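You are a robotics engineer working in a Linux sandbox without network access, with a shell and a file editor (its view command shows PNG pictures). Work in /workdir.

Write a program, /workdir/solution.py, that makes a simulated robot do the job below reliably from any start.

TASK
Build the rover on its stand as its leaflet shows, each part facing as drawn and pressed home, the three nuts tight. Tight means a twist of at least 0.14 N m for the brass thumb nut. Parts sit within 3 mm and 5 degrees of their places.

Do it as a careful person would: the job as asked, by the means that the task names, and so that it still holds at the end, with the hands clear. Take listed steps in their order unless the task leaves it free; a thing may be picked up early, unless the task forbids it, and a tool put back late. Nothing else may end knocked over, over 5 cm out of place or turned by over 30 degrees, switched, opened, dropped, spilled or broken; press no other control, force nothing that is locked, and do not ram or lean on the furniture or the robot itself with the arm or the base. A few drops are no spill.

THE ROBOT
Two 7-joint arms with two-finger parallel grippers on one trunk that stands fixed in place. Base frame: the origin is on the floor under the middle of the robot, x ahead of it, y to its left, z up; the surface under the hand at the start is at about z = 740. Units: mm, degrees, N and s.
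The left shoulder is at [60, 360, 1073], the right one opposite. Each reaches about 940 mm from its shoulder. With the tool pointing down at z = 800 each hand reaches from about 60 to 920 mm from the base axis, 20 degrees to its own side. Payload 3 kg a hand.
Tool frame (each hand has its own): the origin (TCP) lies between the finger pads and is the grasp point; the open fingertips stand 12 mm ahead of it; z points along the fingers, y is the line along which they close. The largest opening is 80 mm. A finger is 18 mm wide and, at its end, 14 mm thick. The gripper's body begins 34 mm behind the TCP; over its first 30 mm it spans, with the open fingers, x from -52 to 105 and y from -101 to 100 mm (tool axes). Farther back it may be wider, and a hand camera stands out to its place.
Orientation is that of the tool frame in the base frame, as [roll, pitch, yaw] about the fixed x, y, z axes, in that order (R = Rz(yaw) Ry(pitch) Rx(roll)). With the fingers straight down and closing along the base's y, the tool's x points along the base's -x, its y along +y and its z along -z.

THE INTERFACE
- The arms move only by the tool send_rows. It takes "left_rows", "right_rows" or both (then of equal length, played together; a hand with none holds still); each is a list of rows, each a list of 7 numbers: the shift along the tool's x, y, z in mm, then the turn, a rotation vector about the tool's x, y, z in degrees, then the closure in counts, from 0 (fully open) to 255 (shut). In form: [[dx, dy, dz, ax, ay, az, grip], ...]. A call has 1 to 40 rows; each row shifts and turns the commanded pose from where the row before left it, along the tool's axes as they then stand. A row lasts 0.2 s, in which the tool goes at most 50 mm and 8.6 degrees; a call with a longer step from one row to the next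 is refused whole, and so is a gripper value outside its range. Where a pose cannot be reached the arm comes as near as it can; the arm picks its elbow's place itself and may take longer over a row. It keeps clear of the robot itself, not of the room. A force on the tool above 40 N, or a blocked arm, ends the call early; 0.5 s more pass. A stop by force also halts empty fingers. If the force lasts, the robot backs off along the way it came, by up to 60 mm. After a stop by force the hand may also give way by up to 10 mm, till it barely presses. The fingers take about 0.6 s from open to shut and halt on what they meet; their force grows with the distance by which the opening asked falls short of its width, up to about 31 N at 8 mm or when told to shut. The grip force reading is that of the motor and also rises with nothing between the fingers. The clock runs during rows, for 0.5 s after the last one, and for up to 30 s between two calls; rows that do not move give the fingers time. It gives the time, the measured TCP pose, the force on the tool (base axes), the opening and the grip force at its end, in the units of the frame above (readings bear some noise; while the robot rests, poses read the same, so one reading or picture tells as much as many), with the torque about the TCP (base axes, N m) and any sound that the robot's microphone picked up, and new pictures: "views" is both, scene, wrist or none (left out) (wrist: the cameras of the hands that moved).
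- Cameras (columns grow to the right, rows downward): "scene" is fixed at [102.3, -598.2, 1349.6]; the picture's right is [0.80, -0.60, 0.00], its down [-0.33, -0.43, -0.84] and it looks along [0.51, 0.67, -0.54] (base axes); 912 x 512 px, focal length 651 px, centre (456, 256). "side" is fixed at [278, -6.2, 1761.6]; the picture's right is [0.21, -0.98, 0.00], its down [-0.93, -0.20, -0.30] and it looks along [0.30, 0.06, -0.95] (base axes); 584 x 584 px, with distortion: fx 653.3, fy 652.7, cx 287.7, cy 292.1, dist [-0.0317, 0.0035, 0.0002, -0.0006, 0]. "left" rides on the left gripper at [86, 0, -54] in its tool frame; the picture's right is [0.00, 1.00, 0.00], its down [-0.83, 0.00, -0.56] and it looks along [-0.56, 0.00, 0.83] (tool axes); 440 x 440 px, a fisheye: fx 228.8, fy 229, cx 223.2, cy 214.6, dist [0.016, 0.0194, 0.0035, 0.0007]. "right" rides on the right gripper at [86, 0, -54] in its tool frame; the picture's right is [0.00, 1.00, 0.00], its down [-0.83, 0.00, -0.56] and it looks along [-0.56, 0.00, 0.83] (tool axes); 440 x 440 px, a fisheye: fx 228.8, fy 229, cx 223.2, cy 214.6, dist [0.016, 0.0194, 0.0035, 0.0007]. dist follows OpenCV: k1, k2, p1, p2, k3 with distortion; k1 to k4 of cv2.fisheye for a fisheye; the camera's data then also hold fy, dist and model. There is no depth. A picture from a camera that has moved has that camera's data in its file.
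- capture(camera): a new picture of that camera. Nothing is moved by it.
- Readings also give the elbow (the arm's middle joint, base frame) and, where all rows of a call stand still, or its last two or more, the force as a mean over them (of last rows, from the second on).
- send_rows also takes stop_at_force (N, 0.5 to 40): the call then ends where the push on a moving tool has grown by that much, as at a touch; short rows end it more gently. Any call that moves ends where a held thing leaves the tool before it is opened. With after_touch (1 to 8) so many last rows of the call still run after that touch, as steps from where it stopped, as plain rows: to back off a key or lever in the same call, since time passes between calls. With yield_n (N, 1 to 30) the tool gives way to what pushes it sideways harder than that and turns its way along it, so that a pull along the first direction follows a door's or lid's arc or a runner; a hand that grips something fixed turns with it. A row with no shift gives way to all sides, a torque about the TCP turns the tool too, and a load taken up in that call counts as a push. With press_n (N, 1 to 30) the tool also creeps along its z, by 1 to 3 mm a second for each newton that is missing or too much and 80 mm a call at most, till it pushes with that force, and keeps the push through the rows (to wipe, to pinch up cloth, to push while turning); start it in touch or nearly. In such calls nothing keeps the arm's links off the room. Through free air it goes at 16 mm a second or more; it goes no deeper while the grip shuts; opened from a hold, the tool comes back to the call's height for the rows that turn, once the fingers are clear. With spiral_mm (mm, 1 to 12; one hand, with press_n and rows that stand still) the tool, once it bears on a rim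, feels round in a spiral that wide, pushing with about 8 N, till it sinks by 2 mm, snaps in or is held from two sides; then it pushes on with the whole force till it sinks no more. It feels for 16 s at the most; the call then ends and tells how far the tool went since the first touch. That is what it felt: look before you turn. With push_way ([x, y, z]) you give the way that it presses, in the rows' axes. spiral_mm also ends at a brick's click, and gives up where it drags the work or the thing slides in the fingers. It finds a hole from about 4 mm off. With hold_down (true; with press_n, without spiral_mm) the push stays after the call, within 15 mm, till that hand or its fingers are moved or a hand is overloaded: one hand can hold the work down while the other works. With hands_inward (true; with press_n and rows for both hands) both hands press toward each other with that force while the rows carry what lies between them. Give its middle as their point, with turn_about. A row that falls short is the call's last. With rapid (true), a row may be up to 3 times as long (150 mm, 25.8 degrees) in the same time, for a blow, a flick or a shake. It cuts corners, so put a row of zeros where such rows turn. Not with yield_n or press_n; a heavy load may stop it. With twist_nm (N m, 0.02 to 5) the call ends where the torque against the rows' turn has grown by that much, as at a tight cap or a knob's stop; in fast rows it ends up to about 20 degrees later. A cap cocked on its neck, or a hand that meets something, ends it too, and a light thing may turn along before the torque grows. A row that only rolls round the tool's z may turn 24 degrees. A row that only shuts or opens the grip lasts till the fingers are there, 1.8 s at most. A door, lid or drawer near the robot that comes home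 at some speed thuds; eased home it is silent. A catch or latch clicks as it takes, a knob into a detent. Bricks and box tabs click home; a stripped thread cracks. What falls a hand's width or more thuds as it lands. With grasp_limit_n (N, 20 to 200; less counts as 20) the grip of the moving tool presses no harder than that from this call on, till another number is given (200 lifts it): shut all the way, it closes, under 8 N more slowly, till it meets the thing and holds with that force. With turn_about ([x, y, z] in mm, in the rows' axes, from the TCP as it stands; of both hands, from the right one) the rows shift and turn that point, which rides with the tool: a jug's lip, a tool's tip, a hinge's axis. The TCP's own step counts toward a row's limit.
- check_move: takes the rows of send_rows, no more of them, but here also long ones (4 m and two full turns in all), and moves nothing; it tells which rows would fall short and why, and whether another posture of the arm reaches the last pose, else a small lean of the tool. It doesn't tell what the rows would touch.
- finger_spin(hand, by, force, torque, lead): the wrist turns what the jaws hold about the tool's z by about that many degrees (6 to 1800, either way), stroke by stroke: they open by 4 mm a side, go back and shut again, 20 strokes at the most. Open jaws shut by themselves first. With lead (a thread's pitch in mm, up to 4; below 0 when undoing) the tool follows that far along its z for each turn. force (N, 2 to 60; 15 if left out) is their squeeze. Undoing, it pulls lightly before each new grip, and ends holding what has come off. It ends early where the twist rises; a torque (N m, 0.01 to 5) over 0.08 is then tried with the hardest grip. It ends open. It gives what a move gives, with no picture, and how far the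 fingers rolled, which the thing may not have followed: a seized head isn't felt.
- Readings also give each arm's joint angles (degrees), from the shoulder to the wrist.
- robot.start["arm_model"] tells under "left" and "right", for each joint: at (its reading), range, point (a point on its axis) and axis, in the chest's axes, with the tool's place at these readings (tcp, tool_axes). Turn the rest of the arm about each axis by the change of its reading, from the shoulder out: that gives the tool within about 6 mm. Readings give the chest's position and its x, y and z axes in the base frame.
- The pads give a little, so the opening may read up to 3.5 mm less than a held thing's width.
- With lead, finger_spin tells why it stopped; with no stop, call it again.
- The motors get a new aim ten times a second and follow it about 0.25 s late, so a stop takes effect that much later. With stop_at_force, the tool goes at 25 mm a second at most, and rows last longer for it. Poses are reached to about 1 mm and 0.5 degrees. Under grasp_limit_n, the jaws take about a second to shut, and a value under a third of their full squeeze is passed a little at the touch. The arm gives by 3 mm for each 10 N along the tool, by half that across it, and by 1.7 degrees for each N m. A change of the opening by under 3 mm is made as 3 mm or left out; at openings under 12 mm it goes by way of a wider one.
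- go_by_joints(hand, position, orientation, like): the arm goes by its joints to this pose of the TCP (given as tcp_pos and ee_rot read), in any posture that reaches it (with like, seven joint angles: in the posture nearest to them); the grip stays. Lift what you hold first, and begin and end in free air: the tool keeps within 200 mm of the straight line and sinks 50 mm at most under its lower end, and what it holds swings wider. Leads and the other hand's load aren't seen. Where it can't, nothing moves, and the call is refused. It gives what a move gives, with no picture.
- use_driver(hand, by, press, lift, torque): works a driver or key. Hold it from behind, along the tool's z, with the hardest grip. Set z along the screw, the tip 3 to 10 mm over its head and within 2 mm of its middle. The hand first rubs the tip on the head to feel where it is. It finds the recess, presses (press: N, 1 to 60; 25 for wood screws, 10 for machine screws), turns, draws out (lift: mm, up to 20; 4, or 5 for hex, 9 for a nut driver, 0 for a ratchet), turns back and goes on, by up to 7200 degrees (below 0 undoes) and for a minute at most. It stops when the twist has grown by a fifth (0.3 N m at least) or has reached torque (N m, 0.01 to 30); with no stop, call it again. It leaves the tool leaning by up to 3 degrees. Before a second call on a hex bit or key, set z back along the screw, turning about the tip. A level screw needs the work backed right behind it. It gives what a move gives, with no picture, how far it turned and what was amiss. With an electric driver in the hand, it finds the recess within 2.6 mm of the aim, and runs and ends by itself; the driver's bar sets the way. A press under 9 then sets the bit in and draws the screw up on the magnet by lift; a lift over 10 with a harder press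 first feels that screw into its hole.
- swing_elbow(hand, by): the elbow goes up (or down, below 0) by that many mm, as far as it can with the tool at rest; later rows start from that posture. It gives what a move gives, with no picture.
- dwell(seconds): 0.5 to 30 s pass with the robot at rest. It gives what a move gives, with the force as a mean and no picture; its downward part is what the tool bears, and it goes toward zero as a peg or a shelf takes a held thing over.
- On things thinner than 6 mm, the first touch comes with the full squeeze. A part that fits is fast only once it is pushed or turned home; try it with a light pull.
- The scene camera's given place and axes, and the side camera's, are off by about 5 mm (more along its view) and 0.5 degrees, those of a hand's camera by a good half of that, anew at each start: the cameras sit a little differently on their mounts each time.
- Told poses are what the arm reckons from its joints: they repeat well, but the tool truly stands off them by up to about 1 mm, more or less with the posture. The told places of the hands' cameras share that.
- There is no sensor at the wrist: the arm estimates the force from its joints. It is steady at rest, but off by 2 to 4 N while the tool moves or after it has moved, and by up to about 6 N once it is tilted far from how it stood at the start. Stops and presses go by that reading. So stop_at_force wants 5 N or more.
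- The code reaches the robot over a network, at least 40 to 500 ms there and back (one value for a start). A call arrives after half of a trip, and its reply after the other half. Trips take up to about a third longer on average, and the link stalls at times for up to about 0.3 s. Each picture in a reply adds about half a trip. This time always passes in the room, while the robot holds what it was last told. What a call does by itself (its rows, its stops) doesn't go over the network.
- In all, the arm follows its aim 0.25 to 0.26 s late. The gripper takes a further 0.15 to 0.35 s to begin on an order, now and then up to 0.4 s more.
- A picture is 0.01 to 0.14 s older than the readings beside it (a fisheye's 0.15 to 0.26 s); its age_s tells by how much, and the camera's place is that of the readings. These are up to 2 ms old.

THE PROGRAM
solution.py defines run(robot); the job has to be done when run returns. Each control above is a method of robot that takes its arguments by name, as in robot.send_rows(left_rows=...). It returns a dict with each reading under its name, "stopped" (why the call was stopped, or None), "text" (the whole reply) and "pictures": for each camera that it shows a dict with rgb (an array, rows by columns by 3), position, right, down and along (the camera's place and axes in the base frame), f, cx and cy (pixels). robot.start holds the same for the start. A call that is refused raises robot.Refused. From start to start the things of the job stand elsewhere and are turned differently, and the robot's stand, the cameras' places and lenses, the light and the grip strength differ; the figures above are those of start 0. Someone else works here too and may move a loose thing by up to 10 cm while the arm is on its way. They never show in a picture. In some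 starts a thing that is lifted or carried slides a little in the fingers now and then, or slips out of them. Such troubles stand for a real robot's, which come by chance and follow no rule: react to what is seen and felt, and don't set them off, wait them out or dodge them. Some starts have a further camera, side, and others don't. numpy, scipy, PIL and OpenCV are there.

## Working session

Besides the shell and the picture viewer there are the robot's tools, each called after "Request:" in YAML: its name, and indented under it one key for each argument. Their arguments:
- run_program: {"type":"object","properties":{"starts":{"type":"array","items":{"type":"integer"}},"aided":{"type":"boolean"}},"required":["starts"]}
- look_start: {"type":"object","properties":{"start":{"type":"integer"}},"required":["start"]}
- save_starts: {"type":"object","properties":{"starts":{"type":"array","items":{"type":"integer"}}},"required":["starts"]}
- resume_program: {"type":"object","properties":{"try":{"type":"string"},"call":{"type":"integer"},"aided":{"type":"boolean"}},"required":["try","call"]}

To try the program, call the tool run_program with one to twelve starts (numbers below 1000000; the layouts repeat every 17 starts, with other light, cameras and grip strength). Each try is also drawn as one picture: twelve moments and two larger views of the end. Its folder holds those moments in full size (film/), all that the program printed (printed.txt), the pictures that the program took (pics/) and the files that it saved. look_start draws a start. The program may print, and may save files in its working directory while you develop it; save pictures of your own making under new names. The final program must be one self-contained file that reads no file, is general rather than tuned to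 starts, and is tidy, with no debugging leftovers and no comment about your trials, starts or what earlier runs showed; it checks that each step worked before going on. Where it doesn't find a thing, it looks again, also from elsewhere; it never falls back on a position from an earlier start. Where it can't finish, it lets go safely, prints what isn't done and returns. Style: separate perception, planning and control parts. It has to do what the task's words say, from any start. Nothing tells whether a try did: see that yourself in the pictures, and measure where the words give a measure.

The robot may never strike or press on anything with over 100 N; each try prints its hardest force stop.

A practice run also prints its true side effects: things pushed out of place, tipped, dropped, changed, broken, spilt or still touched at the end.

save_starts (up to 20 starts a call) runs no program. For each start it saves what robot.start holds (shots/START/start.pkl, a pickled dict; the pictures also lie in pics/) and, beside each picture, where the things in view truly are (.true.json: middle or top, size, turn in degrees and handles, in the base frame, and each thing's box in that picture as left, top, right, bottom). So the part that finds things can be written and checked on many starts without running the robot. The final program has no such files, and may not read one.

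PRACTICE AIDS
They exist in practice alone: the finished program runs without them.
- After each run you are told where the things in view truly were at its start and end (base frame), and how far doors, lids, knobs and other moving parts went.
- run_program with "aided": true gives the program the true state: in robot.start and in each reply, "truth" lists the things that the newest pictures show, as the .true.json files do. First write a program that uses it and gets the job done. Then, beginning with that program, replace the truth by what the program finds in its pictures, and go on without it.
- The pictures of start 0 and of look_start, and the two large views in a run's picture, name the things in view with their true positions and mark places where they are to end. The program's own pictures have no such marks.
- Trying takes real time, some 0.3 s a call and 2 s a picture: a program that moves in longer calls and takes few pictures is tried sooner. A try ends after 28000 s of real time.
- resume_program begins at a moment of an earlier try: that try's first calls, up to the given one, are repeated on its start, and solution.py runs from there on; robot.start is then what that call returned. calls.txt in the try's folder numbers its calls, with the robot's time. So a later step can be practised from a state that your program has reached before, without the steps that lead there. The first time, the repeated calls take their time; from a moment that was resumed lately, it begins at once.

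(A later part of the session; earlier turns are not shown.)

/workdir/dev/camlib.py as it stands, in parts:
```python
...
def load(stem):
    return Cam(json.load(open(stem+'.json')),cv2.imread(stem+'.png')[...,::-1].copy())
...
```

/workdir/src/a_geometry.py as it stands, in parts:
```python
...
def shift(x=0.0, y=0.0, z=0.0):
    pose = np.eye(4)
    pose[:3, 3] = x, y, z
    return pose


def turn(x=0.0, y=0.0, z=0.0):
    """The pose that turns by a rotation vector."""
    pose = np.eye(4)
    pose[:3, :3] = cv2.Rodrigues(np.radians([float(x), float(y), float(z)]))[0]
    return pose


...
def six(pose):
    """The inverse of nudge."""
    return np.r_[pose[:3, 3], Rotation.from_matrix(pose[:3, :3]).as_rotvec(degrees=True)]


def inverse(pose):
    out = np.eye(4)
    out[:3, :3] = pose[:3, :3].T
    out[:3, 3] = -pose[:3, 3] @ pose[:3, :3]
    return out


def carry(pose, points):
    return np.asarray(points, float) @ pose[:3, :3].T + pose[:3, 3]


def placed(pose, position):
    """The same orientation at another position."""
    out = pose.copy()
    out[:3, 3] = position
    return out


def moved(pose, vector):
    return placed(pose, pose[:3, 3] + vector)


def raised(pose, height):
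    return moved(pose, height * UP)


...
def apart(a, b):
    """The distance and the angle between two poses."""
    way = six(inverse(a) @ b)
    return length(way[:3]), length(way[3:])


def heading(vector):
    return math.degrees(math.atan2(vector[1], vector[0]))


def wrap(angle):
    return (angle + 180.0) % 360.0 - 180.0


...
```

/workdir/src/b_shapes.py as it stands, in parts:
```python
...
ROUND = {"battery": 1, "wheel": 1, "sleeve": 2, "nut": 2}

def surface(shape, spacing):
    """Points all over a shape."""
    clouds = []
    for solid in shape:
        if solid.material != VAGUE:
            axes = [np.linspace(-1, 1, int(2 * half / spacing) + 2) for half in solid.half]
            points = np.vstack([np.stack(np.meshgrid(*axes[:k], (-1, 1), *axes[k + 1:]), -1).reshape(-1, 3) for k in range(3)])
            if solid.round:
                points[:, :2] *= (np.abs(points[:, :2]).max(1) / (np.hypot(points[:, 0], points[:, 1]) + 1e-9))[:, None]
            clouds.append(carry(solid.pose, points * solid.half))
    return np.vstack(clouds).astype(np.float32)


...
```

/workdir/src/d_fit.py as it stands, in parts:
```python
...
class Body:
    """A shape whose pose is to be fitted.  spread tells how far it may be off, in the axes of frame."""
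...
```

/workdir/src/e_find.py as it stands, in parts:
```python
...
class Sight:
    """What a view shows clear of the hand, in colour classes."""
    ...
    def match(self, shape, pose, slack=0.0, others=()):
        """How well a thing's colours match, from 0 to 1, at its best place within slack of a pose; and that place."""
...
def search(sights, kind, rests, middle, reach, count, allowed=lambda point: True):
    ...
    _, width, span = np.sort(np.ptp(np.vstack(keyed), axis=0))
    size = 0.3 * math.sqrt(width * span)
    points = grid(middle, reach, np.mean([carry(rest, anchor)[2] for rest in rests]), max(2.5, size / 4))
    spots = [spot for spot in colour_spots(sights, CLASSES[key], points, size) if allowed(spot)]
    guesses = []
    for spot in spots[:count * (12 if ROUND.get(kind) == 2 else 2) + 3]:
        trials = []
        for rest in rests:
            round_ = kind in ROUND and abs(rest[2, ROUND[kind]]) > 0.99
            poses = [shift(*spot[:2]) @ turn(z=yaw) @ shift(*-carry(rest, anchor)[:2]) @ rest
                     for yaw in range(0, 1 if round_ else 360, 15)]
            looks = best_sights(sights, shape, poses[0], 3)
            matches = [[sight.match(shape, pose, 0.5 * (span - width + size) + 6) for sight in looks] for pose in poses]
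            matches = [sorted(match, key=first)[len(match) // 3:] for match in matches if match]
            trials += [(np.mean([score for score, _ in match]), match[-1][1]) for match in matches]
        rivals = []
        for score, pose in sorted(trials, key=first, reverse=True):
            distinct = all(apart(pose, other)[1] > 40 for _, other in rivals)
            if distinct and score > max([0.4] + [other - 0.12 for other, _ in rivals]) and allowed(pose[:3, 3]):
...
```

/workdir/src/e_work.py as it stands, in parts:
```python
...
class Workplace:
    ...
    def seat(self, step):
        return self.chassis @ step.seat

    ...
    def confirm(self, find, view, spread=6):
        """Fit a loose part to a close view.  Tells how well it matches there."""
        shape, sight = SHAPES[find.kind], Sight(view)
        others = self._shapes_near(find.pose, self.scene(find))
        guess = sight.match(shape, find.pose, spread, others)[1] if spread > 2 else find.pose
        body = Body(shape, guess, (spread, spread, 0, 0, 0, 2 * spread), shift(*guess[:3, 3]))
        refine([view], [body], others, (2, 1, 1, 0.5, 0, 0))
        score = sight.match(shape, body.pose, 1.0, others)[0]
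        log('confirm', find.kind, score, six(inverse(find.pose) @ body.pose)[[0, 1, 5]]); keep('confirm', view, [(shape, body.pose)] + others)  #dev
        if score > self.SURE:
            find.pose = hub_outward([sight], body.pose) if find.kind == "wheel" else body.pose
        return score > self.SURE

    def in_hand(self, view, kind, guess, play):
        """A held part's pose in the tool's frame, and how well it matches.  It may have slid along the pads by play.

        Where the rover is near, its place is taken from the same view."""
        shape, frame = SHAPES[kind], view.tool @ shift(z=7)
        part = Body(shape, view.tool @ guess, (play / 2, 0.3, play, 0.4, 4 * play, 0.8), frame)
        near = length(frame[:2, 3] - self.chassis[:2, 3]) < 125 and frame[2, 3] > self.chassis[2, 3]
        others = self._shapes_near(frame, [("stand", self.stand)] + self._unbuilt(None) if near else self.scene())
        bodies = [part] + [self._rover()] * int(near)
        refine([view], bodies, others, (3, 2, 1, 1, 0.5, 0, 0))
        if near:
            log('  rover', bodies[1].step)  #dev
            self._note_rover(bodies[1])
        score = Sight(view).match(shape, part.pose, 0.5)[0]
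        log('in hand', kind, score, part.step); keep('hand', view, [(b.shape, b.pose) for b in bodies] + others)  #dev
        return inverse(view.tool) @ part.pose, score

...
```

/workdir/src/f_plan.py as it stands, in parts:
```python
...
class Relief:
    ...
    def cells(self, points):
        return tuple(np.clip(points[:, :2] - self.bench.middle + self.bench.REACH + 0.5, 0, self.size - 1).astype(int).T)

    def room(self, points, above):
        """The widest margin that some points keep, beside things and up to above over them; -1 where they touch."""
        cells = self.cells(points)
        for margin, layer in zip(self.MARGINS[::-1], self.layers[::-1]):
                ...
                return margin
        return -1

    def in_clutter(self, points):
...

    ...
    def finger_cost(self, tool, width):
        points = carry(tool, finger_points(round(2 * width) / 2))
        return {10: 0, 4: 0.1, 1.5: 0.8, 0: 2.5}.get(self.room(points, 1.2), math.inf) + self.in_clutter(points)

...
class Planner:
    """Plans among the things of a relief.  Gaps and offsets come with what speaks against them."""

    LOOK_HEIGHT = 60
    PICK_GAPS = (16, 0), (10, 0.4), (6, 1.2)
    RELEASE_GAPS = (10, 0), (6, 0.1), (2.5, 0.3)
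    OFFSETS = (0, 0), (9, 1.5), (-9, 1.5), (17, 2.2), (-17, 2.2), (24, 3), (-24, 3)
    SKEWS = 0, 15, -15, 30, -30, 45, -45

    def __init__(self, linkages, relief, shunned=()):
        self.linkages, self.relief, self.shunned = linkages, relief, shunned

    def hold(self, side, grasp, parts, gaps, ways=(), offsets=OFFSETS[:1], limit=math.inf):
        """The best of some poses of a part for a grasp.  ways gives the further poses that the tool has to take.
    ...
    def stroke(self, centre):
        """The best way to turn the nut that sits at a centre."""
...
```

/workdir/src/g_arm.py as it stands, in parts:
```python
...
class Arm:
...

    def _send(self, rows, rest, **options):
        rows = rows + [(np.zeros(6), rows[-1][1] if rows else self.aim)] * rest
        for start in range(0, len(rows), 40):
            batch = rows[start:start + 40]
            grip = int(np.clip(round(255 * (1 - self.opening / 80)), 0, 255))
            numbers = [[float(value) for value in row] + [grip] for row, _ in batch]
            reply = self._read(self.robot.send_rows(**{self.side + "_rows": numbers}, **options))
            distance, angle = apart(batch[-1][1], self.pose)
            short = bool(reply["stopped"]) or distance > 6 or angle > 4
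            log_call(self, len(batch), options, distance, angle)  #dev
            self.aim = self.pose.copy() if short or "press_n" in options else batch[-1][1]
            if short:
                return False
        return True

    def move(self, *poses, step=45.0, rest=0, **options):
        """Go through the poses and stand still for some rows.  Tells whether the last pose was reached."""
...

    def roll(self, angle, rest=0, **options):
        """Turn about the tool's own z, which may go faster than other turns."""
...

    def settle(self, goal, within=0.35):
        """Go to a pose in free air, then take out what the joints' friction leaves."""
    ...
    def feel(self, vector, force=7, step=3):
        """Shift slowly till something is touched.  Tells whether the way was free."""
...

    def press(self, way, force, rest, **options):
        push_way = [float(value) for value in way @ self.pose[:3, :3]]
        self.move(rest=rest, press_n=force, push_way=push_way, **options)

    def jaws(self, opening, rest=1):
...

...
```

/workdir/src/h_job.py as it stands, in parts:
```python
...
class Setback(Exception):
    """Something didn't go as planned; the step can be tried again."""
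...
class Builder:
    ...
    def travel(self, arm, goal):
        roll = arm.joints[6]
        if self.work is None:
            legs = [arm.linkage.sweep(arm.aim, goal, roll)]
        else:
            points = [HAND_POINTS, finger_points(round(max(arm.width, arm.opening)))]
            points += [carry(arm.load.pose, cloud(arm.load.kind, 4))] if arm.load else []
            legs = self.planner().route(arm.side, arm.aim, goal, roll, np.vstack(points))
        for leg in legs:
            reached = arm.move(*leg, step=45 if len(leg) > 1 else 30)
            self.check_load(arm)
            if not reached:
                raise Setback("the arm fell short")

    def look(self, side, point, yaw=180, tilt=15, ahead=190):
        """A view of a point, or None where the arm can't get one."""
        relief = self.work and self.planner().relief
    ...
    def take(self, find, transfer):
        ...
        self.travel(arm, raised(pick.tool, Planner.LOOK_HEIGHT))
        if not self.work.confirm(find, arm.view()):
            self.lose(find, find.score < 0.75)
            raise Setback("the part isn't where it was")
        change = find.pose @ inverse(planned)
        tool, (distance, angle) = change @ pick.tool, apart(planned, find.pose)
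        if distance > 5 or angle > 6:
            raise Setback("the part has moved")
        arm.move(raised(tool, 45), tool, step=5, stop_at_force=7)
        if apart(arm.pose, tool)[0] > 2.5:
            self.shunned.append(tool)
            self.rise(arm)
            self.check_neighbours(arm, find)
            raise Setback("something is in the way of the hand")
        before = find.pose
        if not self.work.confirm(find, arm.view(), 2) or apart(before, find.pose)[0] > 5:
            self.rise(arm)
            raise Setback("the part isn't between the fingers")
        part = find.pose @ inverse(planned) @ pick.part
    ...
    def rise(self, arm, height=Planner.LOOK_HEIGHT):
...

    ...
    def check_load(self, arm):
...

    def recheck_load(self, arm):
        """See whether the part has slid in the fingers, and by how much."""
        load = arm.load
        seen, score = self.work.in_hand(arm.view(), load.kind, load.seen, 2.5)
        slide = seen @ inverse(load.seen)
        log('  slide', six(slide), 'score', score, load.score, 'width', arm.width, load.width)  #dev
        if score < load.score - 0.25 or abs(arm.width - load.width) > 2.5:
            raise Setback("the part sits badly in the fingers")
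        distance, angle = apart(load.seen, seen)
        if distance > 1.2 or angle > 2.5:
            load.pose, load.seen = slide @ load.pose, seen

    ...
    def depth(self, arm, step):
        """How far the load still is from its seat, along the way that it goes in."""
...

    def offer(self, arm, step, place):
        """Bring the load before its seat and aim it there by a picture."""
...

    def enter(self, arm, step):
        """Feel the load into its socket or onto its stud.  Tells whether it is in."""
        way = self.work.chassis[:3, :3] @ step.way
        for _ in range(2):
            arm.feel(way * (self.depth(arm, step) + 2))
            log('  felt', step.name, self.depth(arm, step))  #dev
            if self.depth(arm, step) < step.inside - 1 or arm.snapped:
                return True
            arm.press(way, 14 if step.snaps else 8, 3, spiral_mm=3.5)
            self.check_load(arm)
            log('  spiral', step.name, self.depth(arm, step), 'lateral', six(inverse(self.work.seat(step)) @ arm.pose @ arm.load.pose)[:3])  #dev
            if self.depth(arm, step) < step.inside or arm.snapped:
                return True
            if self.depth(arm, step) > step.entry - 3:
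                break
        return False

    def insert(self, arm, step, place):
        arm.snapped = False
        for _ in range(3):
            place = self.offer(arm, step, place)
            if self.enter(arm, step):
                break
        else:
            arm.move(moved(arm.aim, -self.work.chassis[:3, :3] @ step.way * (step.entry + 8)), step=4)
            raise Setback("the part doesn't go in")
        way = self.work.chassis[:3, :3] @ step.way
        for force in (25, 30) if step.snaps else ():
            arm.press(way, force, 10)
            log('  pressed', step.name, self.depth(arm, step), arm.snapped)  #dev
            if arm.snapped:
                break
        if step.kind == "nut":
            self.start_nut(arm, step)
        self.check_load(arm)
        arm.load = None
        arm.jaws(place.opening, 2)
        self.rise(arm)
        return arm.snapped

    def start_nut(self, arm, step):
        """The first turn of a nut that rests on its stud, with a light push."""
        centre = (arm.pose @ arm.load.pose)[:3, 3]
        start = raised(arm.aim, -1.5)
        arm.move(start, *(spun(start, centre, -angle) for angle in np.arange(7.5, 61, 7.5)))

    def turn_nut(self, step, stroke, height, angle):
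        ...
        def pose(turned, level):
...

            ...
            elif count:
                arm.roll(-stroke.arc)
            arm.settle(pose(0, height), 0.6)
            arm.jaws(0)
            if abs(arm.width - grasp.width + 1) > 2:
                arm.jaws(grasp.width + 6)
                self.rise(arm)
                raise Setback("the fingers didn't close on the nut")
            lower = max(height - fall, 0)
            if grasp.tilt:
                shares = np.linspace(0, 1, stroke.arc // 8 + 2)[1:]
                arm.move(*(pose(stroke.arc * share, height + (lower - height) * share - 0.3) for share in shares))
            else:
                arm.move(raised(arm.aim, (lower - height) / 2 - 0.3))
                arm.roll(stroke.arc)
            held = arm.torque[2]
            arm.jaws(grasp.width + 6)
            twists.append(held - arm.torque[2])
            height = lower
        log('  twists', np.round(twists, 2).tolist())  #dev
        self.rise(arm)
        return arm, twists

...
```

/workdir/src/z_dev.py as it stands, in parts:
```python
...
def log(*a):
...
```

View /workdir/pics/m.png

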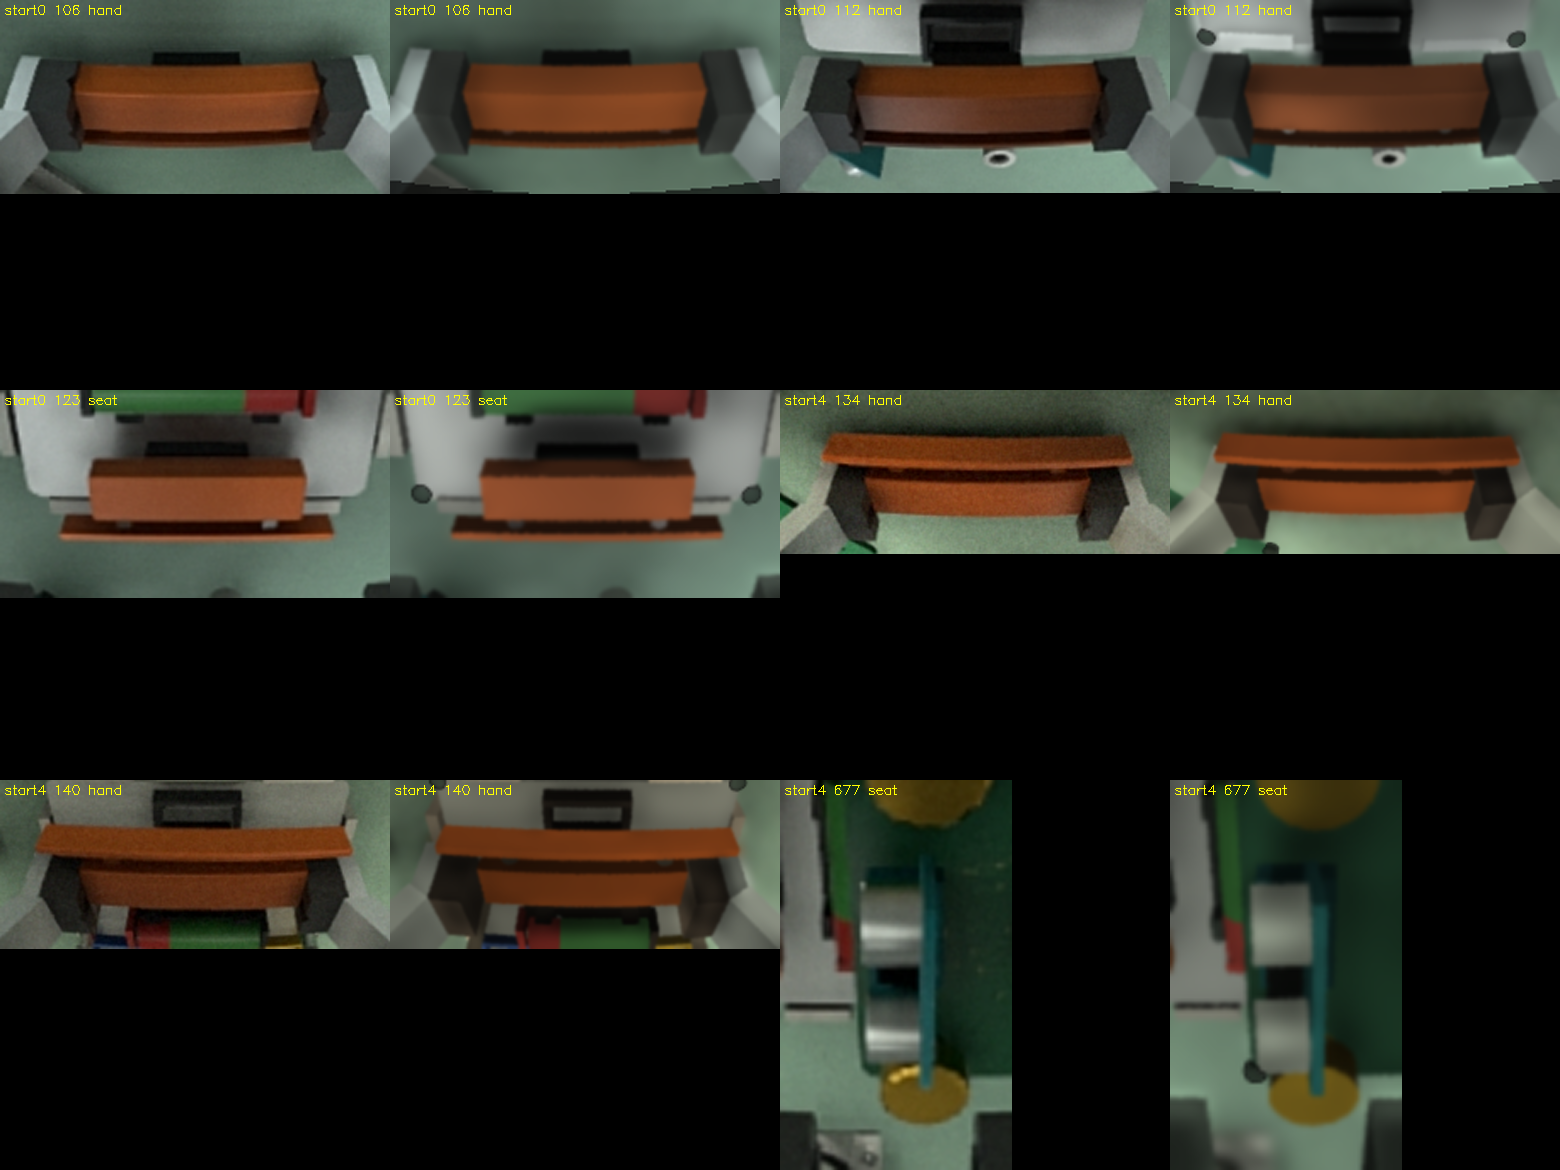

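```bash
cd /workdir && awk -F'[[ ]' '$2>=129 && $2<=137' runs/010_start0/log.txt | cut -c1-240;  awk -F'[[ ]' '$2>=166 && $2<=172' runs/010_start0/log.txt | cut -c1-240; awk -F'[[ ]' '$2>=186 && $2<=193' runs/010_start0/log.txt | cut -c1-240; python3 dev/vw.py 010_start0 132,147,169,182,188,194 m40
```

```text
[129 t=206] confirm yellow motor 0.92 [ 0.8 -0.6 -0. ]
[129 t=206]     pic 30 confirm
[130 t=208]    . l n=2  [609.3 323.7 760.1] yaw=-172 err=1.1/0.2 w=18.5 F [-0.4  0.5  1.3] T [-0.01, -0.09, 0.18] q [ 15  35 -10 120  14  32   2] 
[131 t=209]    . l n=1  [609.3 323.7 760.1] yaw=-172 err=1.1/0.2 w=18.5 F [-0.4  0.5  1.4] T [-0.01, -0.09, 0.18] q [ 15  35 -10 120  14  32   2] 
[132 t=209] in hand yellow motor 0.90 [-0.4  0.6 -0.4  0.3 -3.3  0.4]
[132 t=209]     pic 31 hand
[133 t=210]    . l n=3  [609.1 324.2 794.9] yaw=-172 err=0.6/0.2 w=18.5 F [-0.7 -0.5 -1.2] T [-0.02, 0.0, 0.18] q [ 16  30 -12 122  13  36   3] 
[134 t=212]    . l n=2  [608.7 323.9 828.6] yaw=-172 err=1.4/0.3 w=18.5 F [0.2 0.7 0. ] T [-0.17, 0.03, 0.1] q [ 17  26 -13 122  11  39   4] 
[135 t=213]    . l n=24  [642.7 250.2 829.3] yaw=134 err=200.4/134.8 w=0.0 F [-0.1  0.9  0.3] T [-0.22, 0.1, 0.04] q [ 12  29  -1 116   3  37 -37] stopped in row 7 (left hand): the held thing left the tool; the commanded pose is now the mea
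[135 t=213] SETBACK the part slipped out of the fingers
[136 t=215]    . l n=5  [693.9 240.1 924.3] yaw=169 err=0.9/0.2 w=0.0 F [ 0.  -0.3 -0.9] T [0.16, -0.02, 0.14] q [17 31 -8 94  4 64 -2] 
[137 t=216]    . l n=1  [693.7 240.  924.3] yaw=169 err=1.1/0.2 w=0.0 F [ 0.4 -0.4 -0.2] T [0.16, -0.01, 0.18] q [17 31 -8 94  4 64 -3] 
[166 t=251] confirm yellow motor 0.93 [ 1.  -0.4 -0.2]
[166 t=251]     pic 38 confirm
[167 t=252]    . l n=2  [539.3 271.3 762. ] yaw=151 err=0.5/0.2 w=18.5 F [0.3 0.7 1.2] T [-0.25, 0.0, 0.36] q [ 17  29  -6 130  -1  33 -16] 
[168 t=253]    . l n=1  [539.3 271.3 762. ] yaw=151 err=0.5/0.2 w=18.5 F [0.4 0.6 1.3] T [-0.24, 0.02, 0.36] q [ 17  29  -6 130  -1  33 -16] 
[169 t=253] in hand yellow motor 0.92 [-0.3  0.7 -0.   0.3 -3.1  0. ]
[169 t=253]     pic 39 hand
[170 t=255]    . l n=3  [538.8 271.7 797. ] yaw=151 err=1.0/0.2 w=0.0 F [ 0.7  0.7 -0.4] T [-0.17, 0.02, 0.02] q [ 18  24  -6 131  -2  37 -16] stopped in row 3 (left hand): the held thing left the tool; the commanded pose is now the measure
[170 t=255] SETBACK the part slipped out of the fingers
[171 t=256]    . l n=4  [590.8 262.1 923.8] yaw=170 err=0.3/0.2 w=0.0 F [-0.8  0.3 -0.4] T [-0.07, -0.14, 0.11] q [ 18  15  -8 120   2  55  -2] 
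[172 t=257]    . l n=1  [590.9 262.  923.4] yaw=169 err=0.3/0.1 w=0.0 F [-0.9  0.  -0.2] T [-0.03, -0.15, 0.13] q [ 18  15  -8 121   2  55  -2] 
[186 t=273]    . l n=2  [535.9 272.1 762.2] yaw=157 err=0.2/0.1 w=18.5 F [-0.6 -0.3  0.8] T [-0.07, -0.08, 0.13] q [ 18  29  -6 130   2  33 -12] 
[187 t=274]    . l n=1  [535.9 272.1 762.2] yaw=157 err=0.2/0.1 w=18.5 F [-0.6 -0.3  0.7] T [-0.08, -0.09, 0.13] q [ 18  29  -6 130   2  33 -12] 
[188 t=274] in hand yellow motor 0.92 [-0.3  0.8 -0.   0.2 -3.6  0.2]
[188 t=274]     pic 44 hand
[189 t=276]    . l n=3  [535.4 271.7 797. ] yaw=157 err=0.6/0.1 w=18.5 F [-1.1 -0.8 -2.3] T [0.07, 0.03, 0.05] q [ 18  24  -7 131   1  37 -12] 
[190 t=277]    . l n=2  [535.6 271.6 856.6] yaw=157 err=0.5/0.1 w=18.5 F [ 0.1  0.  -1.5] T [-0.15, -0.01, 0.12] q [ 19  15  -8 132  -1  44 -11] 
[191 t=281]    . l n=20  [723.2  66.6 856.1] yaw=-0 err=0.8/0.1 w=18.5 F [-0.8  0.5 -2.1] T [-0.15, -0.02, 0.21] q [  10   43   17   93  -27   37 -138] 
[192 t=282]    . l n=2  [723.5  67.5 811.7] yaw=0 err=0.4/0.3 w=18.5 F [-1.1 -0.1  0.8] T [-0.19, -0.12, 0.09] q [  11   48   16   92  -29   34 -137] 
[193 t=283]    . l n=1  [723.4  67.5 811.5] yaw=0 err=0.4/0.3 w=18.5 F [-0.7 -0.3 -0.2] T [-0.16, -0.11, 0.12] q [  11   48   16   92  -29   34 -137] 
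```

View /workdir/pics/m.png

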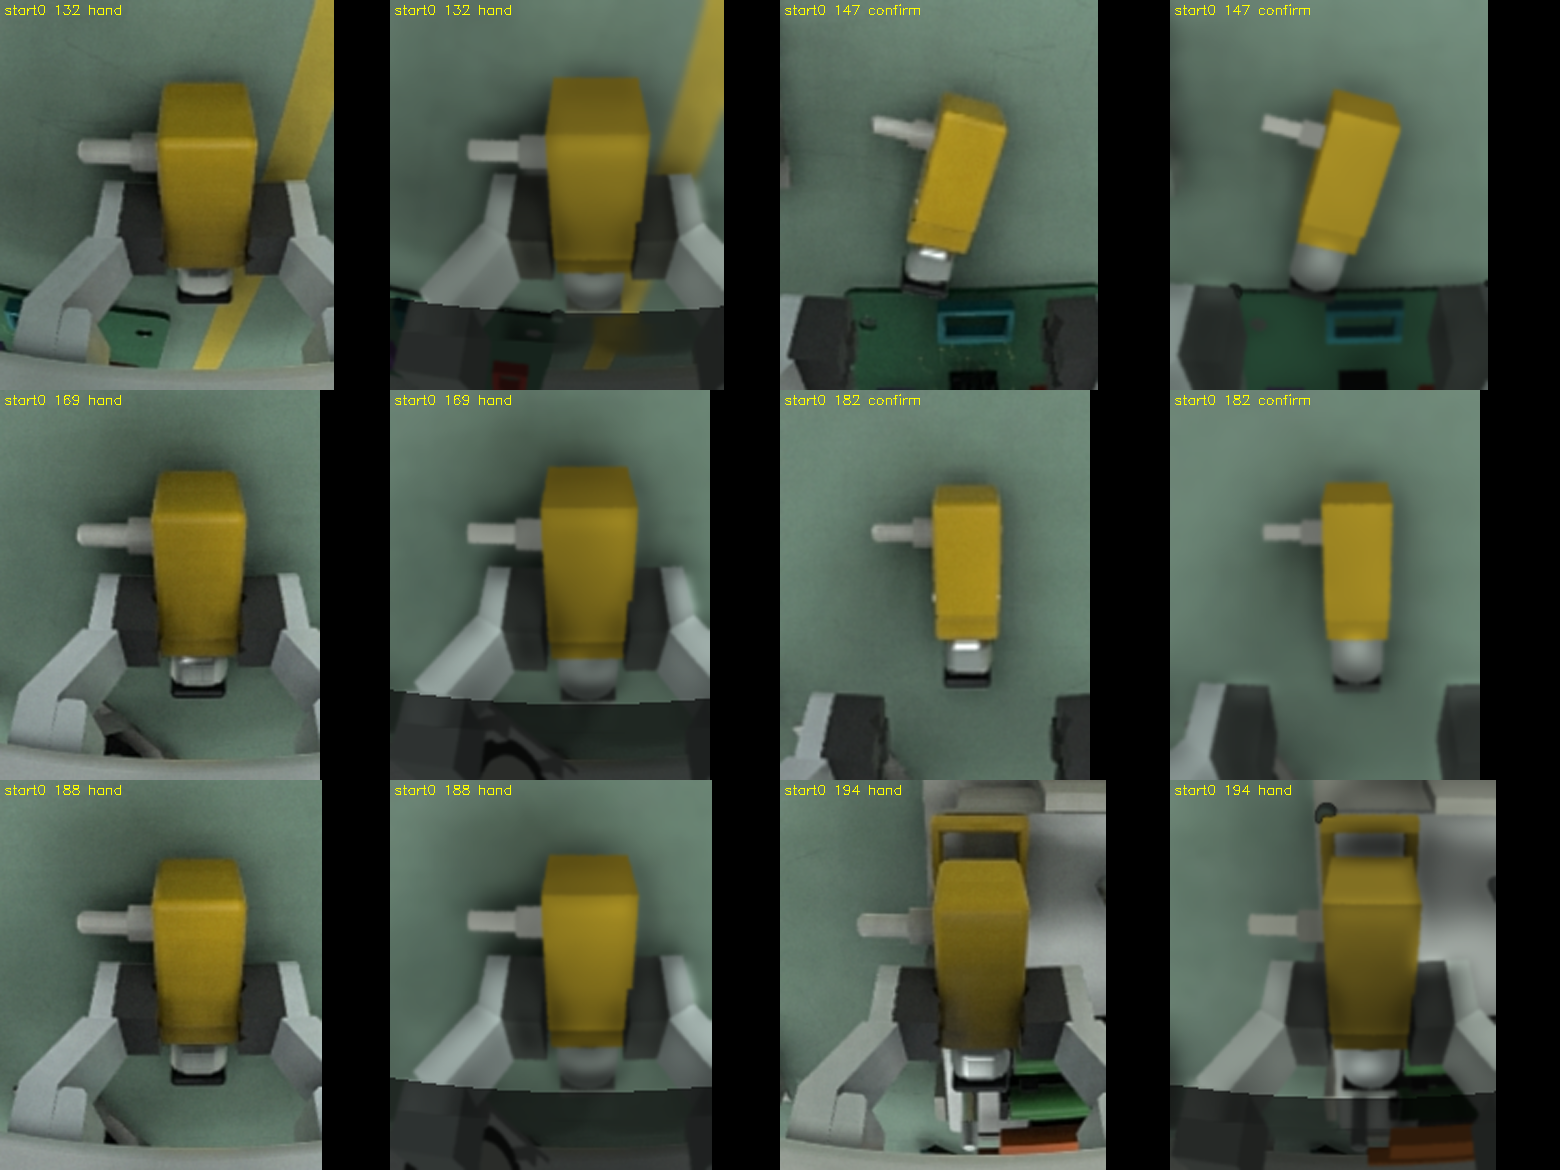

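```bash
cd /workdir && f(){ awk -F'[[ ]' -v a=$2 -v b=$3 '$2>=a && $2<=b' runs/$1/log.txt | grep '\]    \.' | sed 's/ T \[[^]]*\] q \[[^]]*\]//' | cut -c1-250; echo; }; f 010_start4 765 773; f 010_start4 798 804; f 010_start4 225 230; f 010_start4 144 150; f 010_start4 171 177;  f 010_start0 224 237
```

```text
[765 t=1230]    . l n=1  [742.9 -30.7 787.1] yaw=91 err=1.3/0.3 w=54.7 F [-0.2 -0.5 -1.1] 
[766 t=1231]    . l n=2  [742.8 -36.6 787.1] yaw=91 err=1.3/0.3 w=54.7 F [-0.3  0.8 -0.1] 
[767 t=1232]    . l n=2  [742.4 -36.3 788.5] yaw=92 err=0.4/0.2 w=54.7 F [-0.6  0.  -0.6] 
[768 t=1233]    . l n=2  [742.4 -36.4 788.6] yaw=92 err=0.5/0.2 w=54.7 F [-0.5  0.  -0.7] 
[769 t=1235]    . l n=6 {'stop_at_force': 7} [743.  -52.1 787.9] yaw=91 err=1.5/0.2 w=54.7 F [ 0.   4.5 -0.5] 
[770 t=1238]    . l n=10 {'press_n': 25} [744.5 -54.2 788.4] yaw=91 err=1.7/0.5 w=54.7 F [-6.  24.4  0.4]  heard: snap
[771 t=1240]    . l n=2  [744.2 -53.9 788.4] yaw=91 err=0.4/0.7 w=66.0 F [-0.2 -0.3 -1.1] 
[772 t=1242]    . l n=5  [743.7 -64.6 848.4] yaw=92 err=10.5/0.6 w=66.0 F [-0.2 -1.5 -2.2] 
[773 t=1243]    . l n=1  [743.5 -64.7 848. ] yaw=92 err=0.5/0.2 w=66.0 F [-0.1 -1.5 -2.3] 

[798 t=1281]    . r n=2  [ 743.2 -199.7  789.5] yaw=-91 err=0.6/0.2 w=55.1 F [-0.7 -1.1  1.7] 
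[799 t=1283]    . r n=6 {'stop_at_force': 7} [ 743.7 -194.   788.8] yaw=-90 err=9.8/0.3 w=55.1 F [ 2.8 -1.3  1.6] stopped in row 5 (right hand): the force on the tool changed by as much as was asked; the commanded pose now lies on the row's lin
[800 t=1286]    . r n=3 {'press_n': 14, 'spiral_mm': 3.5} [ 745.3 -184.4  788.7] yaw=-90 err=9.7/0.9 w=55.1 F [-0.3 -2.1 -1.2] stopped in row 3 (right hand): it sank and bears again, or is held from two sides; the commanded pose is now the measured o
[801 t=1288]    . r n=10 {'press_n': 25} [ 745.5 -182.8  788.4] yaw=-90 err=1.6/0.5 w=55.1 F [ -6.3 -24.4   3.3]  heard: snap
[802 t=1291]    . r n=2  [ 745.4 -183.   788.3] yaw=-90 err=0.2/0.4 w=66.0 F [-0.1  0.   1.2] 
[803 t=1292]    . r n=5  [ 745.4 -170.3  848.3] yaw=-90 err=12.5/0.4 w=66.0 F [0.  0.6 1.3] 
[804 t=1293]    . r n=1  [ 745.4 -170.4  848.5] yaw=-90 err=0.2/0.0 w=66.0 F [-0.1  1.2  1.1] 

[225 t=341]    . r n=2  [ 738.2 -117.5  835.2] yaw=-119 err=0.7/0.2 w=13.3 F [ 0.6 -0.4  0.4] 
[226 t=344]    . r n=14 {'stop_at_force': 7} [ 738.7 -117.9  803.7] yaw=-119 err=10.1/0.3 w=13.3 F [ 0.2 -0.8 -0.4] stopped in row 13 (right hand): the force on the tool changed by as much as was asked; the commanded pose now lies on the row's li
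[227 t=352]    . r n=3 {'press_n': 8, 'spiral_mm': 3.5} [ 738.4 -119.9  795.6] yaw=-119 err=8.3/0.4 w=13.3 F [0.8 0.6 2.7] stopped in row 3 (right hand): it sank and bears again, or is held from two sides; the commanded pose is now the measured one
[228 t=353]    . r n=2  [ 738.3 -120.1  795.4] yaw=-119 err=0.3/0.1 w=24.1 F [-0.1 -0.5  2.3] 
[229 t=354]    . r n=5  [ 738.4 -120.   855.3] yaw=-119 err=0.3/0.1 w=24.1 F [-0.1 -1.2 -0.2] 
[230 t=355]    . r n=1  [ 738.5 -120.   855.6] yaw=-119 err=0.2/0.1 w=24.1 F [ 0.2 -1.7 -0.1] 

[144 t=224]    . r n=2  [ 612.8 -120.7  800.3] yaw=179 err=0.6/0.4 w=55.1 F [-0.4 -0.8  0.7] 
[145 t=225]    . r n=4 {'stop_at_force': 7} [ 612.5 -120.6  795.3] yaw=179 err=6.8/0.4 w=55.1 F [0.5 1.  1.1] stopped in row 4 (right hand): the force on the tool changed by as much as was asked; the commanded pose now lies on the row's lin
[146 t=231]    . r n=3 {'press_n': 14, 'spiral_mm': 3.5} [ 616.6 -119.2  790.6] yaw=179 err=6.4/1.1 w=55.1 F [-1.9 -0.9  2.8] stopped in row 3 (right hand): it sank and bears again, or is held from two sides; the commanded pose is now the measured on
[147 t=234]    . r n=10 {'press_n': 25} [ 616.8 -119.2  789.1] yaw=179 err=1.5/0.1 w=55.1 F [-12.2  -3.8  23.2]  heard: snap
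[148 t=236]    . r n=2  [ 616.6 -119.2  789.1] yaw=179 err=0.2/0.4 w=66.0 F [-1.2 -0.1  0.4] 
[149 t=238]    . r n=5  [ 617.3 -119.7  838.6] yaw=179 err=10.5/0.3 w=66.0 F [-0.7  0.6 -0.6] 
[150 t=239]    . r n=1  [ 617.4 -119.5  838.4] yaw=179 err=0.3/0.1 w=66.0 F [-0.9  0.6 -0.6] 

[171 t=264]    . r n=2  [727.1 -81.4 798.9] yaw=180 err=0.4/0.3 w=18.4 F [ 0.3 -0.5  0.9] 
[172 t=265]    . r n=4 {'stop_at_force': 7} [726.6 -82.1 796.1] yaw=180 err=6.9/0.3 w=18.4 F [-1.3 -0.8  1.5] stopped in row 3 (right hand): the force on the tool changed by as much as was asked; the commanded pose now lies on the row's lin
[173 t=273]    . r n=3 {'press_n': 14, 'spiral_mm': 3.5} [725.2 -82.4 791.2] yaw=-180 err=5.1/0.5 w=18.4 F [ 0.3 -0.5  0.1] stopped in row 3 (right hand): it sank and bears again, or is held from two sides; the commanded pose is now the measured one 
[174 t=276]    . r n=10 {'press_n': 25} [726.2 -81.9 791.1] yaw=-180 err=1.1/0.1 w=18.4 F [-9.  -3.6 23.2] 
[175 t=278]    . r n=2  [726.1 -82.2 791.2] yaw=-180 err=0.3/0.1 w=21.4 F [ 0.3 -1.3 -0.9] 
[176 t=280]    . r n=5  [724.7 -82.3 837.5] yaw=-180 err=13.7/0.1 w=21.4 F [0.5 0.  0. ] 
[177 t=281]    . r n=1  [725.  -82.5 837.6] yaw=-180 err=0.4/0.0 w=21.4 F [0.4 0.1 0.1] 

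[224 t=317]    . l n=2  [724.1  -8.6 800.2] yaw=-1 err=0.5/0.4 w=18.5 F [-1.  -0.2  0.6] 
[225 t=318]    . l n=4 {'stop_at_force': 7} [724.1  -8.4 797.9] yaw=-1 err=8.5/0.2 w=18.5 F [-0.2  1.   0.3] stopped in row 3 (left hand): the force on the tool changed by as much as was asked; the commanded pose now lies on the row's line
[226 t=326]    . l n=3 {'press_n': 14, 'spiral_mm': 3.5} [727.   -8.8 793.2] yaw=-0 err=5.5/1.1 w=18.5 F [-0.4  0.   1.6] stopped in row 3 (left hand): it sank and bears again, or is held from two sides; the commanded pose is now the measured one
[227 t=328]    . l n=10 {'press_n': 25} [726.8  -8.4 791.8] yaw=-0 err=1.5/0.3 w=18.5 F [-16.8   9.3  25.8]  heard: snap
[228 t=331]    . l n=2  [726.7  -8.2 791.8] yaw=0 err=0.2/0.4 w=25.5 F [-0.9 -0.2  0.7] 
[229 t=332]    . l n=5  [727.6  -9.7 839.2] yaw=-0 err=12.7/0.2 w=25.5 F [-0.4  0.3 -1. ] 
[230 t=333]    . l n=1  [727.6  -9.9 839.2] yaw=-0 err=0.2/0.0 w=25.5 F [-0.6  0.2 -0.6] 
[232 t=336]    . l n=9  [ 727.8   -9.3 1088.9] yaw=-0 err=1.2/0.0 w=25.5 F [-0.3 -0.2 -0.7] 
[233 t=342]    . l n=25  [ 371.5  501.3 1090.1] yaw=-165 err=2.0/0.3 w=25.5 F [-0.4 -1.6  0.1] 
[234 t=343]    . l n=3  [ 371.4  501.4 1010.6] yaw=-165 err=2.1/0.2 w=25.5 F [-0.7 -0.1  1.1] 
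[235 t=344]    . r n=3  [ 371.7 -500.  1092. ] yaw=165 err=2.6/0.1 w=29.7 F [ 1.6  0.4 -0.9] 
[236 t=348]    . r n=16  [ 549.9  171.2 1092.4] yaw=-109 err=2.8/0.5 w=29.7 F [ 0.3  0.9 -0.6] 
[237 t=350]    . r n=9  [549.7 171.8 828.1] yaw=-109 err=2.6/0.3 w=29.7 F [ 0.4  0.5 -1.1] 
```

```bash
cd /workdir && python3 - <<'EOF'
import re
def sub(path, old, new):
    s=open(path).read(); assert s.count(old)==1,(path,old,s.count(old)); open(path,'w').write(s.replace(old,new))
W='src/e_work.py'; P='src/f_plan.py'; G='src/g_arm.py'; H='src/h_job.py'
sub(W,'''        body = Body(shape, guess, (spread, spread, 0, 0, 0, 2 * spread), shift(*guess[:3, 3]))
''','''        spin = 0 if stands_on_end(find.kind, guess) else 2 * spread
        body = Body(shape, guess, (spread, spread, 0, 0, 0, spin), shift(*guess[:3, 3]))
''')
sub(W,'''        score = Sight(view).match(shape, part.pose, 0.5)[0]
        log('in hand\'''','''        score = Sight(view).match(shape, part.pose, 0.5, others + [(body.shape, body.pose) for body in bodies[1:]])[0]
        log('in hand\'''')
sub('src/b_shapes.py','''def surface(shape, spacing):''','''def stands_on_end(kind, pose):
    """Whether a part looks the same when it is turned about the upright."""
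    return kind in ROUND and abs(pose[2, ROUND[kind]]) > 0.99


def surface(shape, spacing):''')
sub('src/e_find.py','''            round_ = kind in ROUND and abs(rest[2, ROUND[kind]]) > 0.99
            poses = [shift(*spot[:2]) @ turn(z=yaw) @ shift(*-carry(rest, anchor)[:2]) @ rest
                     for yaw in range(0, 1 if round_ else 360, 15)]''','''            poses = [shift(*spot[:2]) @ turn(z=yaw) @ shift(*-carry(rest, anchor)[:2]) @ rest
                     for yaw in range(0, 1 if stands_on_end(kind, rest) else 360, 15)]''')
sub(P,'''        return {10: 0, 4: 0.1, 1.5: 0.8, 0: 2.5}.get(self.room(points, 1.2), math.inf) + self.in_clutter(points)''',
'''        cost = {10: 0, 4: 0.1, 1.5: 0.8, 0: 0.8}.get(self.room(points, 1.2), math.inf) + self.in_clutter(points)
        return cost + 1.2 * np.clip(3.2 - (points[:, 2] - self.layers[1][self.cells(points)]).min(), 0, 2)''')
sub(P,'''RELEASE_GAPS = (10, 0), (6, 0.1), (2.5, 0.3)''','''RELEASE_GAPS = (4.5, 0), (2.5, 0.3)''')
sub(G,'''    def _send(self, rows, rest, **options):''','''    def _send(self, rows, rest, bearing=False, **options):''')
sub(G,'''            short = bool(reply["stopped"]) or distance > 6 or angle > 4
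''','''            short = bool(reply["stopped"]) or (not bearing and (distance > 6 or angle > 4))
''')
sub(G,'''    def press(self, way, force, rest, **options):
        push_way = [float(value) for value in way @ self.pose[:3, :3]]
        self.move(rest=rest, press_n=force, push_way=push_way, **options)
''','''    def spiral(self, way, force, width):
        """Feel round for a hole, pushing along a way."""
        self.move(rest=3, press_n=force, spiral_mm=width, push_way=[float(value) for value in way @ self.pose[:3, :3]])

    def push(self, way, forces):
        """Bear straight along a way with one force after another till something snaps, then ease off."""
        idle, free = self.force, True
        for force in forces:
            missing = force * way + self.force - idle
            free = self.move(moved(self.aim, 0.15 * missing + 0.22 * (missing @ way) * way), step=3, rest=1, bearing=True)
            if self.snapped or not free:
                break
        if free:
            self.move(placed(self.aim, self.pose[:3, 3]), step=5, rest=1)
''')
sub(H,'''                raise Setback("the arm fell short")
''','''                raise Setback("the arm fell short")
        if apart(arm.aim, arm.pose)[0] > 1.3:
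            arm.settle(goal, 1.3)
''')
sub(H,'''        arm.move(raised(tool, 45), tool, step=5, stop_at_force=7)
        if apart(arm.pose, tool)[0] > 2.5:
''','''        arm.move(raised(tool, 45), tool, step=5, stop_at_force=7)
        if apart(arm.pose, tool)[0] > 3.5:
''')
sub(H,'''        if distance > 1.2 or angle > 2.5:
''','''        if distance > 2.6 or angle > 7:
''')
sub(H,'''        if score < load.score - 0.25 or''','''        if score < load.score - 0.3 or''')
old=open(H).read()
a=old.index('    def enter(self'); b=old.index('    def start_nut(')
new='''    def enter(self, arm, step):
        """Feel the load into its socket or onto its stud, and press it home.  Tells whether it is there."""
        way = self.work.chassis[:3, :3] @ step.way
        for _ in range(2):
            arm.feel(way * (self.depth(arm, step) + 2))
            self.check_load(arm)
            log('  felt', step.name, self.depth(arm, step))  #dev
            if self.depth(arm, step) > step.inside - 0.5 and not arm.snapped:
                arm.spiral(way, 14 if step.snaps else 8, 3.5)
                self.check_load(arm)
                log('  spiral', step.name, self.depth(arm, step), 'lateral', six(inverse(self.work.seat(step)) @ arm.pose @ arm.load.pose)[:3], arm.snapped)  #dev
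            inside = self.depth(arm, step) < step.inside
            if step.snaps and (inside or arm.snapped):
                arm.push(way, (14, 20, 24, 28, 31, 31))
                log('  pressed', step.name, self.depth(arm, step), arm.snapped)  #dev
                return arm.snapped
            if inside or self.depth(arm, step) > step.entry - 3:
                return inside
        return False

    def insert(self, arm, step, place):
        arm.snapped = False
        for _ in range(3):
            place = self.offer(arm, step, place)
            if self.enter(arm, step):
                break
        else:
            arm.move(moved(arm.aim, -self.work.chassis[:3, :3] @ step.way * (step.entry + 8)), step=4)
            raise Setback("the part doesn't go in")
        if step.kind == "nut":
            self.start_nut(arm, step)
        self.check_load(arm)
        arm.load = None
        arm.jaws(place.opening, 2)
        self.rise(arm)
        return arm.snapped

'''
open(H,'w').write(old[:a]+new+old[b:])
sub(H,'''            lower = max(height - fall, 0)
''','''            lower = max(height - fall, 0)
            if count in (0, math.ceil(angle / stroke.arc) - 1):  #dev
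                free = arm.move(*(pose(turned, height - 0.3) for turned in np.arange(4, 41, 4)), twist_nm=0.15)  #dev
                log('  twist test', count, free, arm.reply['text'][:260].replace('\\n', ' | '))  #dev
''')
sub(H,'''                shares = np.linspace(0, 1, stroke.arc // 8 + 2)[1:]
''','''                shares = np.linspace(0, 1, stroke.arc // 8 + 2)[1:]
                shares = shares[shares * stroke.arc > 40] if count in (0, math.ceil(angle / stroke.arc) - 1) else shares  #dev
''')
sub(H,'''                arm.roll(stroke.arc)
''','''                arm.roll(stroke.arc - (wrap(heading(pose(0, 0)[:3, 0]) - heading(arm.aim[:3, 0]))))
''')
EOF
sed -i 's/^        self.move(rest=1)\n        reply = self.robot.capture/&/' src/g_arm.py; python3 dev/build.py dev; sed -n 1,40p dev/t_plan.py
```

```text
1947 lines
exec(open('/workdir/dev/lib.py').read())
start=pickle.load(open('/workdir/shots/2/start.pkl','rb')); LK={s:Linkage(start,s) for s in('left','right')}
def ways_of(step,C):
    seat=C@step.seat
    if step.kind=='nut': return [spun(np.eye(4),seat[:3,3],a) for a in(-25,-50)]
    if step.kind=='wheel': return [shift(*-C[:3,:3]@step.way*20)]
    return []
class FB:
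    REACH,STEP=520,2
    def __init__(s,C):
        s.middle=np.round(C[:2,3]); g=grid(s.middle,520,740,2)-C[:3,3]; s.leaflets=np.clip(2.3*(g[...,0]-150),0,320).astype(np.float32)*((abs(g[...,1])<200)|(g[...,1]>290)); s.clutter=(25*((g[...,0]<-252)|(g[...,1]>350))).astype(np.float32)
def world(st):
    C,T=truth(st); B=FB(C); T.append(('bumper',shift(C[0,3]-225,C[1,3]-300,740)@turn(z=st*50)))
    fixed=[('chassis',C),('stand',C)]+[('cradle',p) for k,p in T if k=='wheel']
    if st in R8:
        V,C,S=cal8(st); B=Bench([Sight(v) for v in V if not v.label.startswith('close') and v.label!='cal3'],C[:3,3])
        for k,p in fixed+T: B.account_for(k,p)
    return C,T,B,fixed
for st in [int(a) for a in sys.argv[1:]]:
    C,T,B,fixed=world(st); print('start',st,C[:2,3])
    for step in STEPS:
        t=time.time(); seat=C@step.seat; best=None
        for i,(k,p) in enumerate(T):
            if k==step.kind:
                P=Planner(LK,Relief(B,fixed+T[:i]+T[i+1:])); tr=P.transfer(k,p,seat,ways_of(step,C),best[0].cost if best else math.inf)
                if best is None or tr.cost<best[0].cost: best=tr,i,P
        tr,i,P=best; k,p=T.pop(i); msg=''
        if tr.cost>3 and k!='wheel':
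            leg=P.relay(k,p,seat,ways_of(step,C),tr.cost-2)
            if leg.cost<math.inf: msg=f'RELAY {leg.cost:.1f} pick {leg.pick.cost:.1f} tilt {leg.grasp.tilt} skew {leg.grasp.skew} open {leg.pick.opening-leg.grasp.width:.0f}'
        if k=='nut':
            s=P.stroke(seat[:3,3])
            if s.cost>1.6: msg+=f' stroke {s.cost:.1f} {s.side} tilt {s.grasp.tilt} {s.start} arc {s.arc}'
        fixed.append((k,seat))
        if tr.cost==math.inf: print('  ',step.name,'INF',p[:2,3].round(),msg,f'[{time.time()-t:.1f}s]')
        elif tr.cost>3.5 or msg or time.time()-t>3: print('  ',step.name,f'{tr.cost:.1f} {tr.side} g={tr.grasp.cost:.1f} tilt={tr.grasp.tilt} pick={tr.pick.cost:.1f} place={tr.place.cost:.1f} open={tr.pick.opening-tr.grasp.width:.0f}',np.round(LK[tr.side].posture(tr.place.tool)),msg,f'[{time.time()-t:.1f}s]')
```

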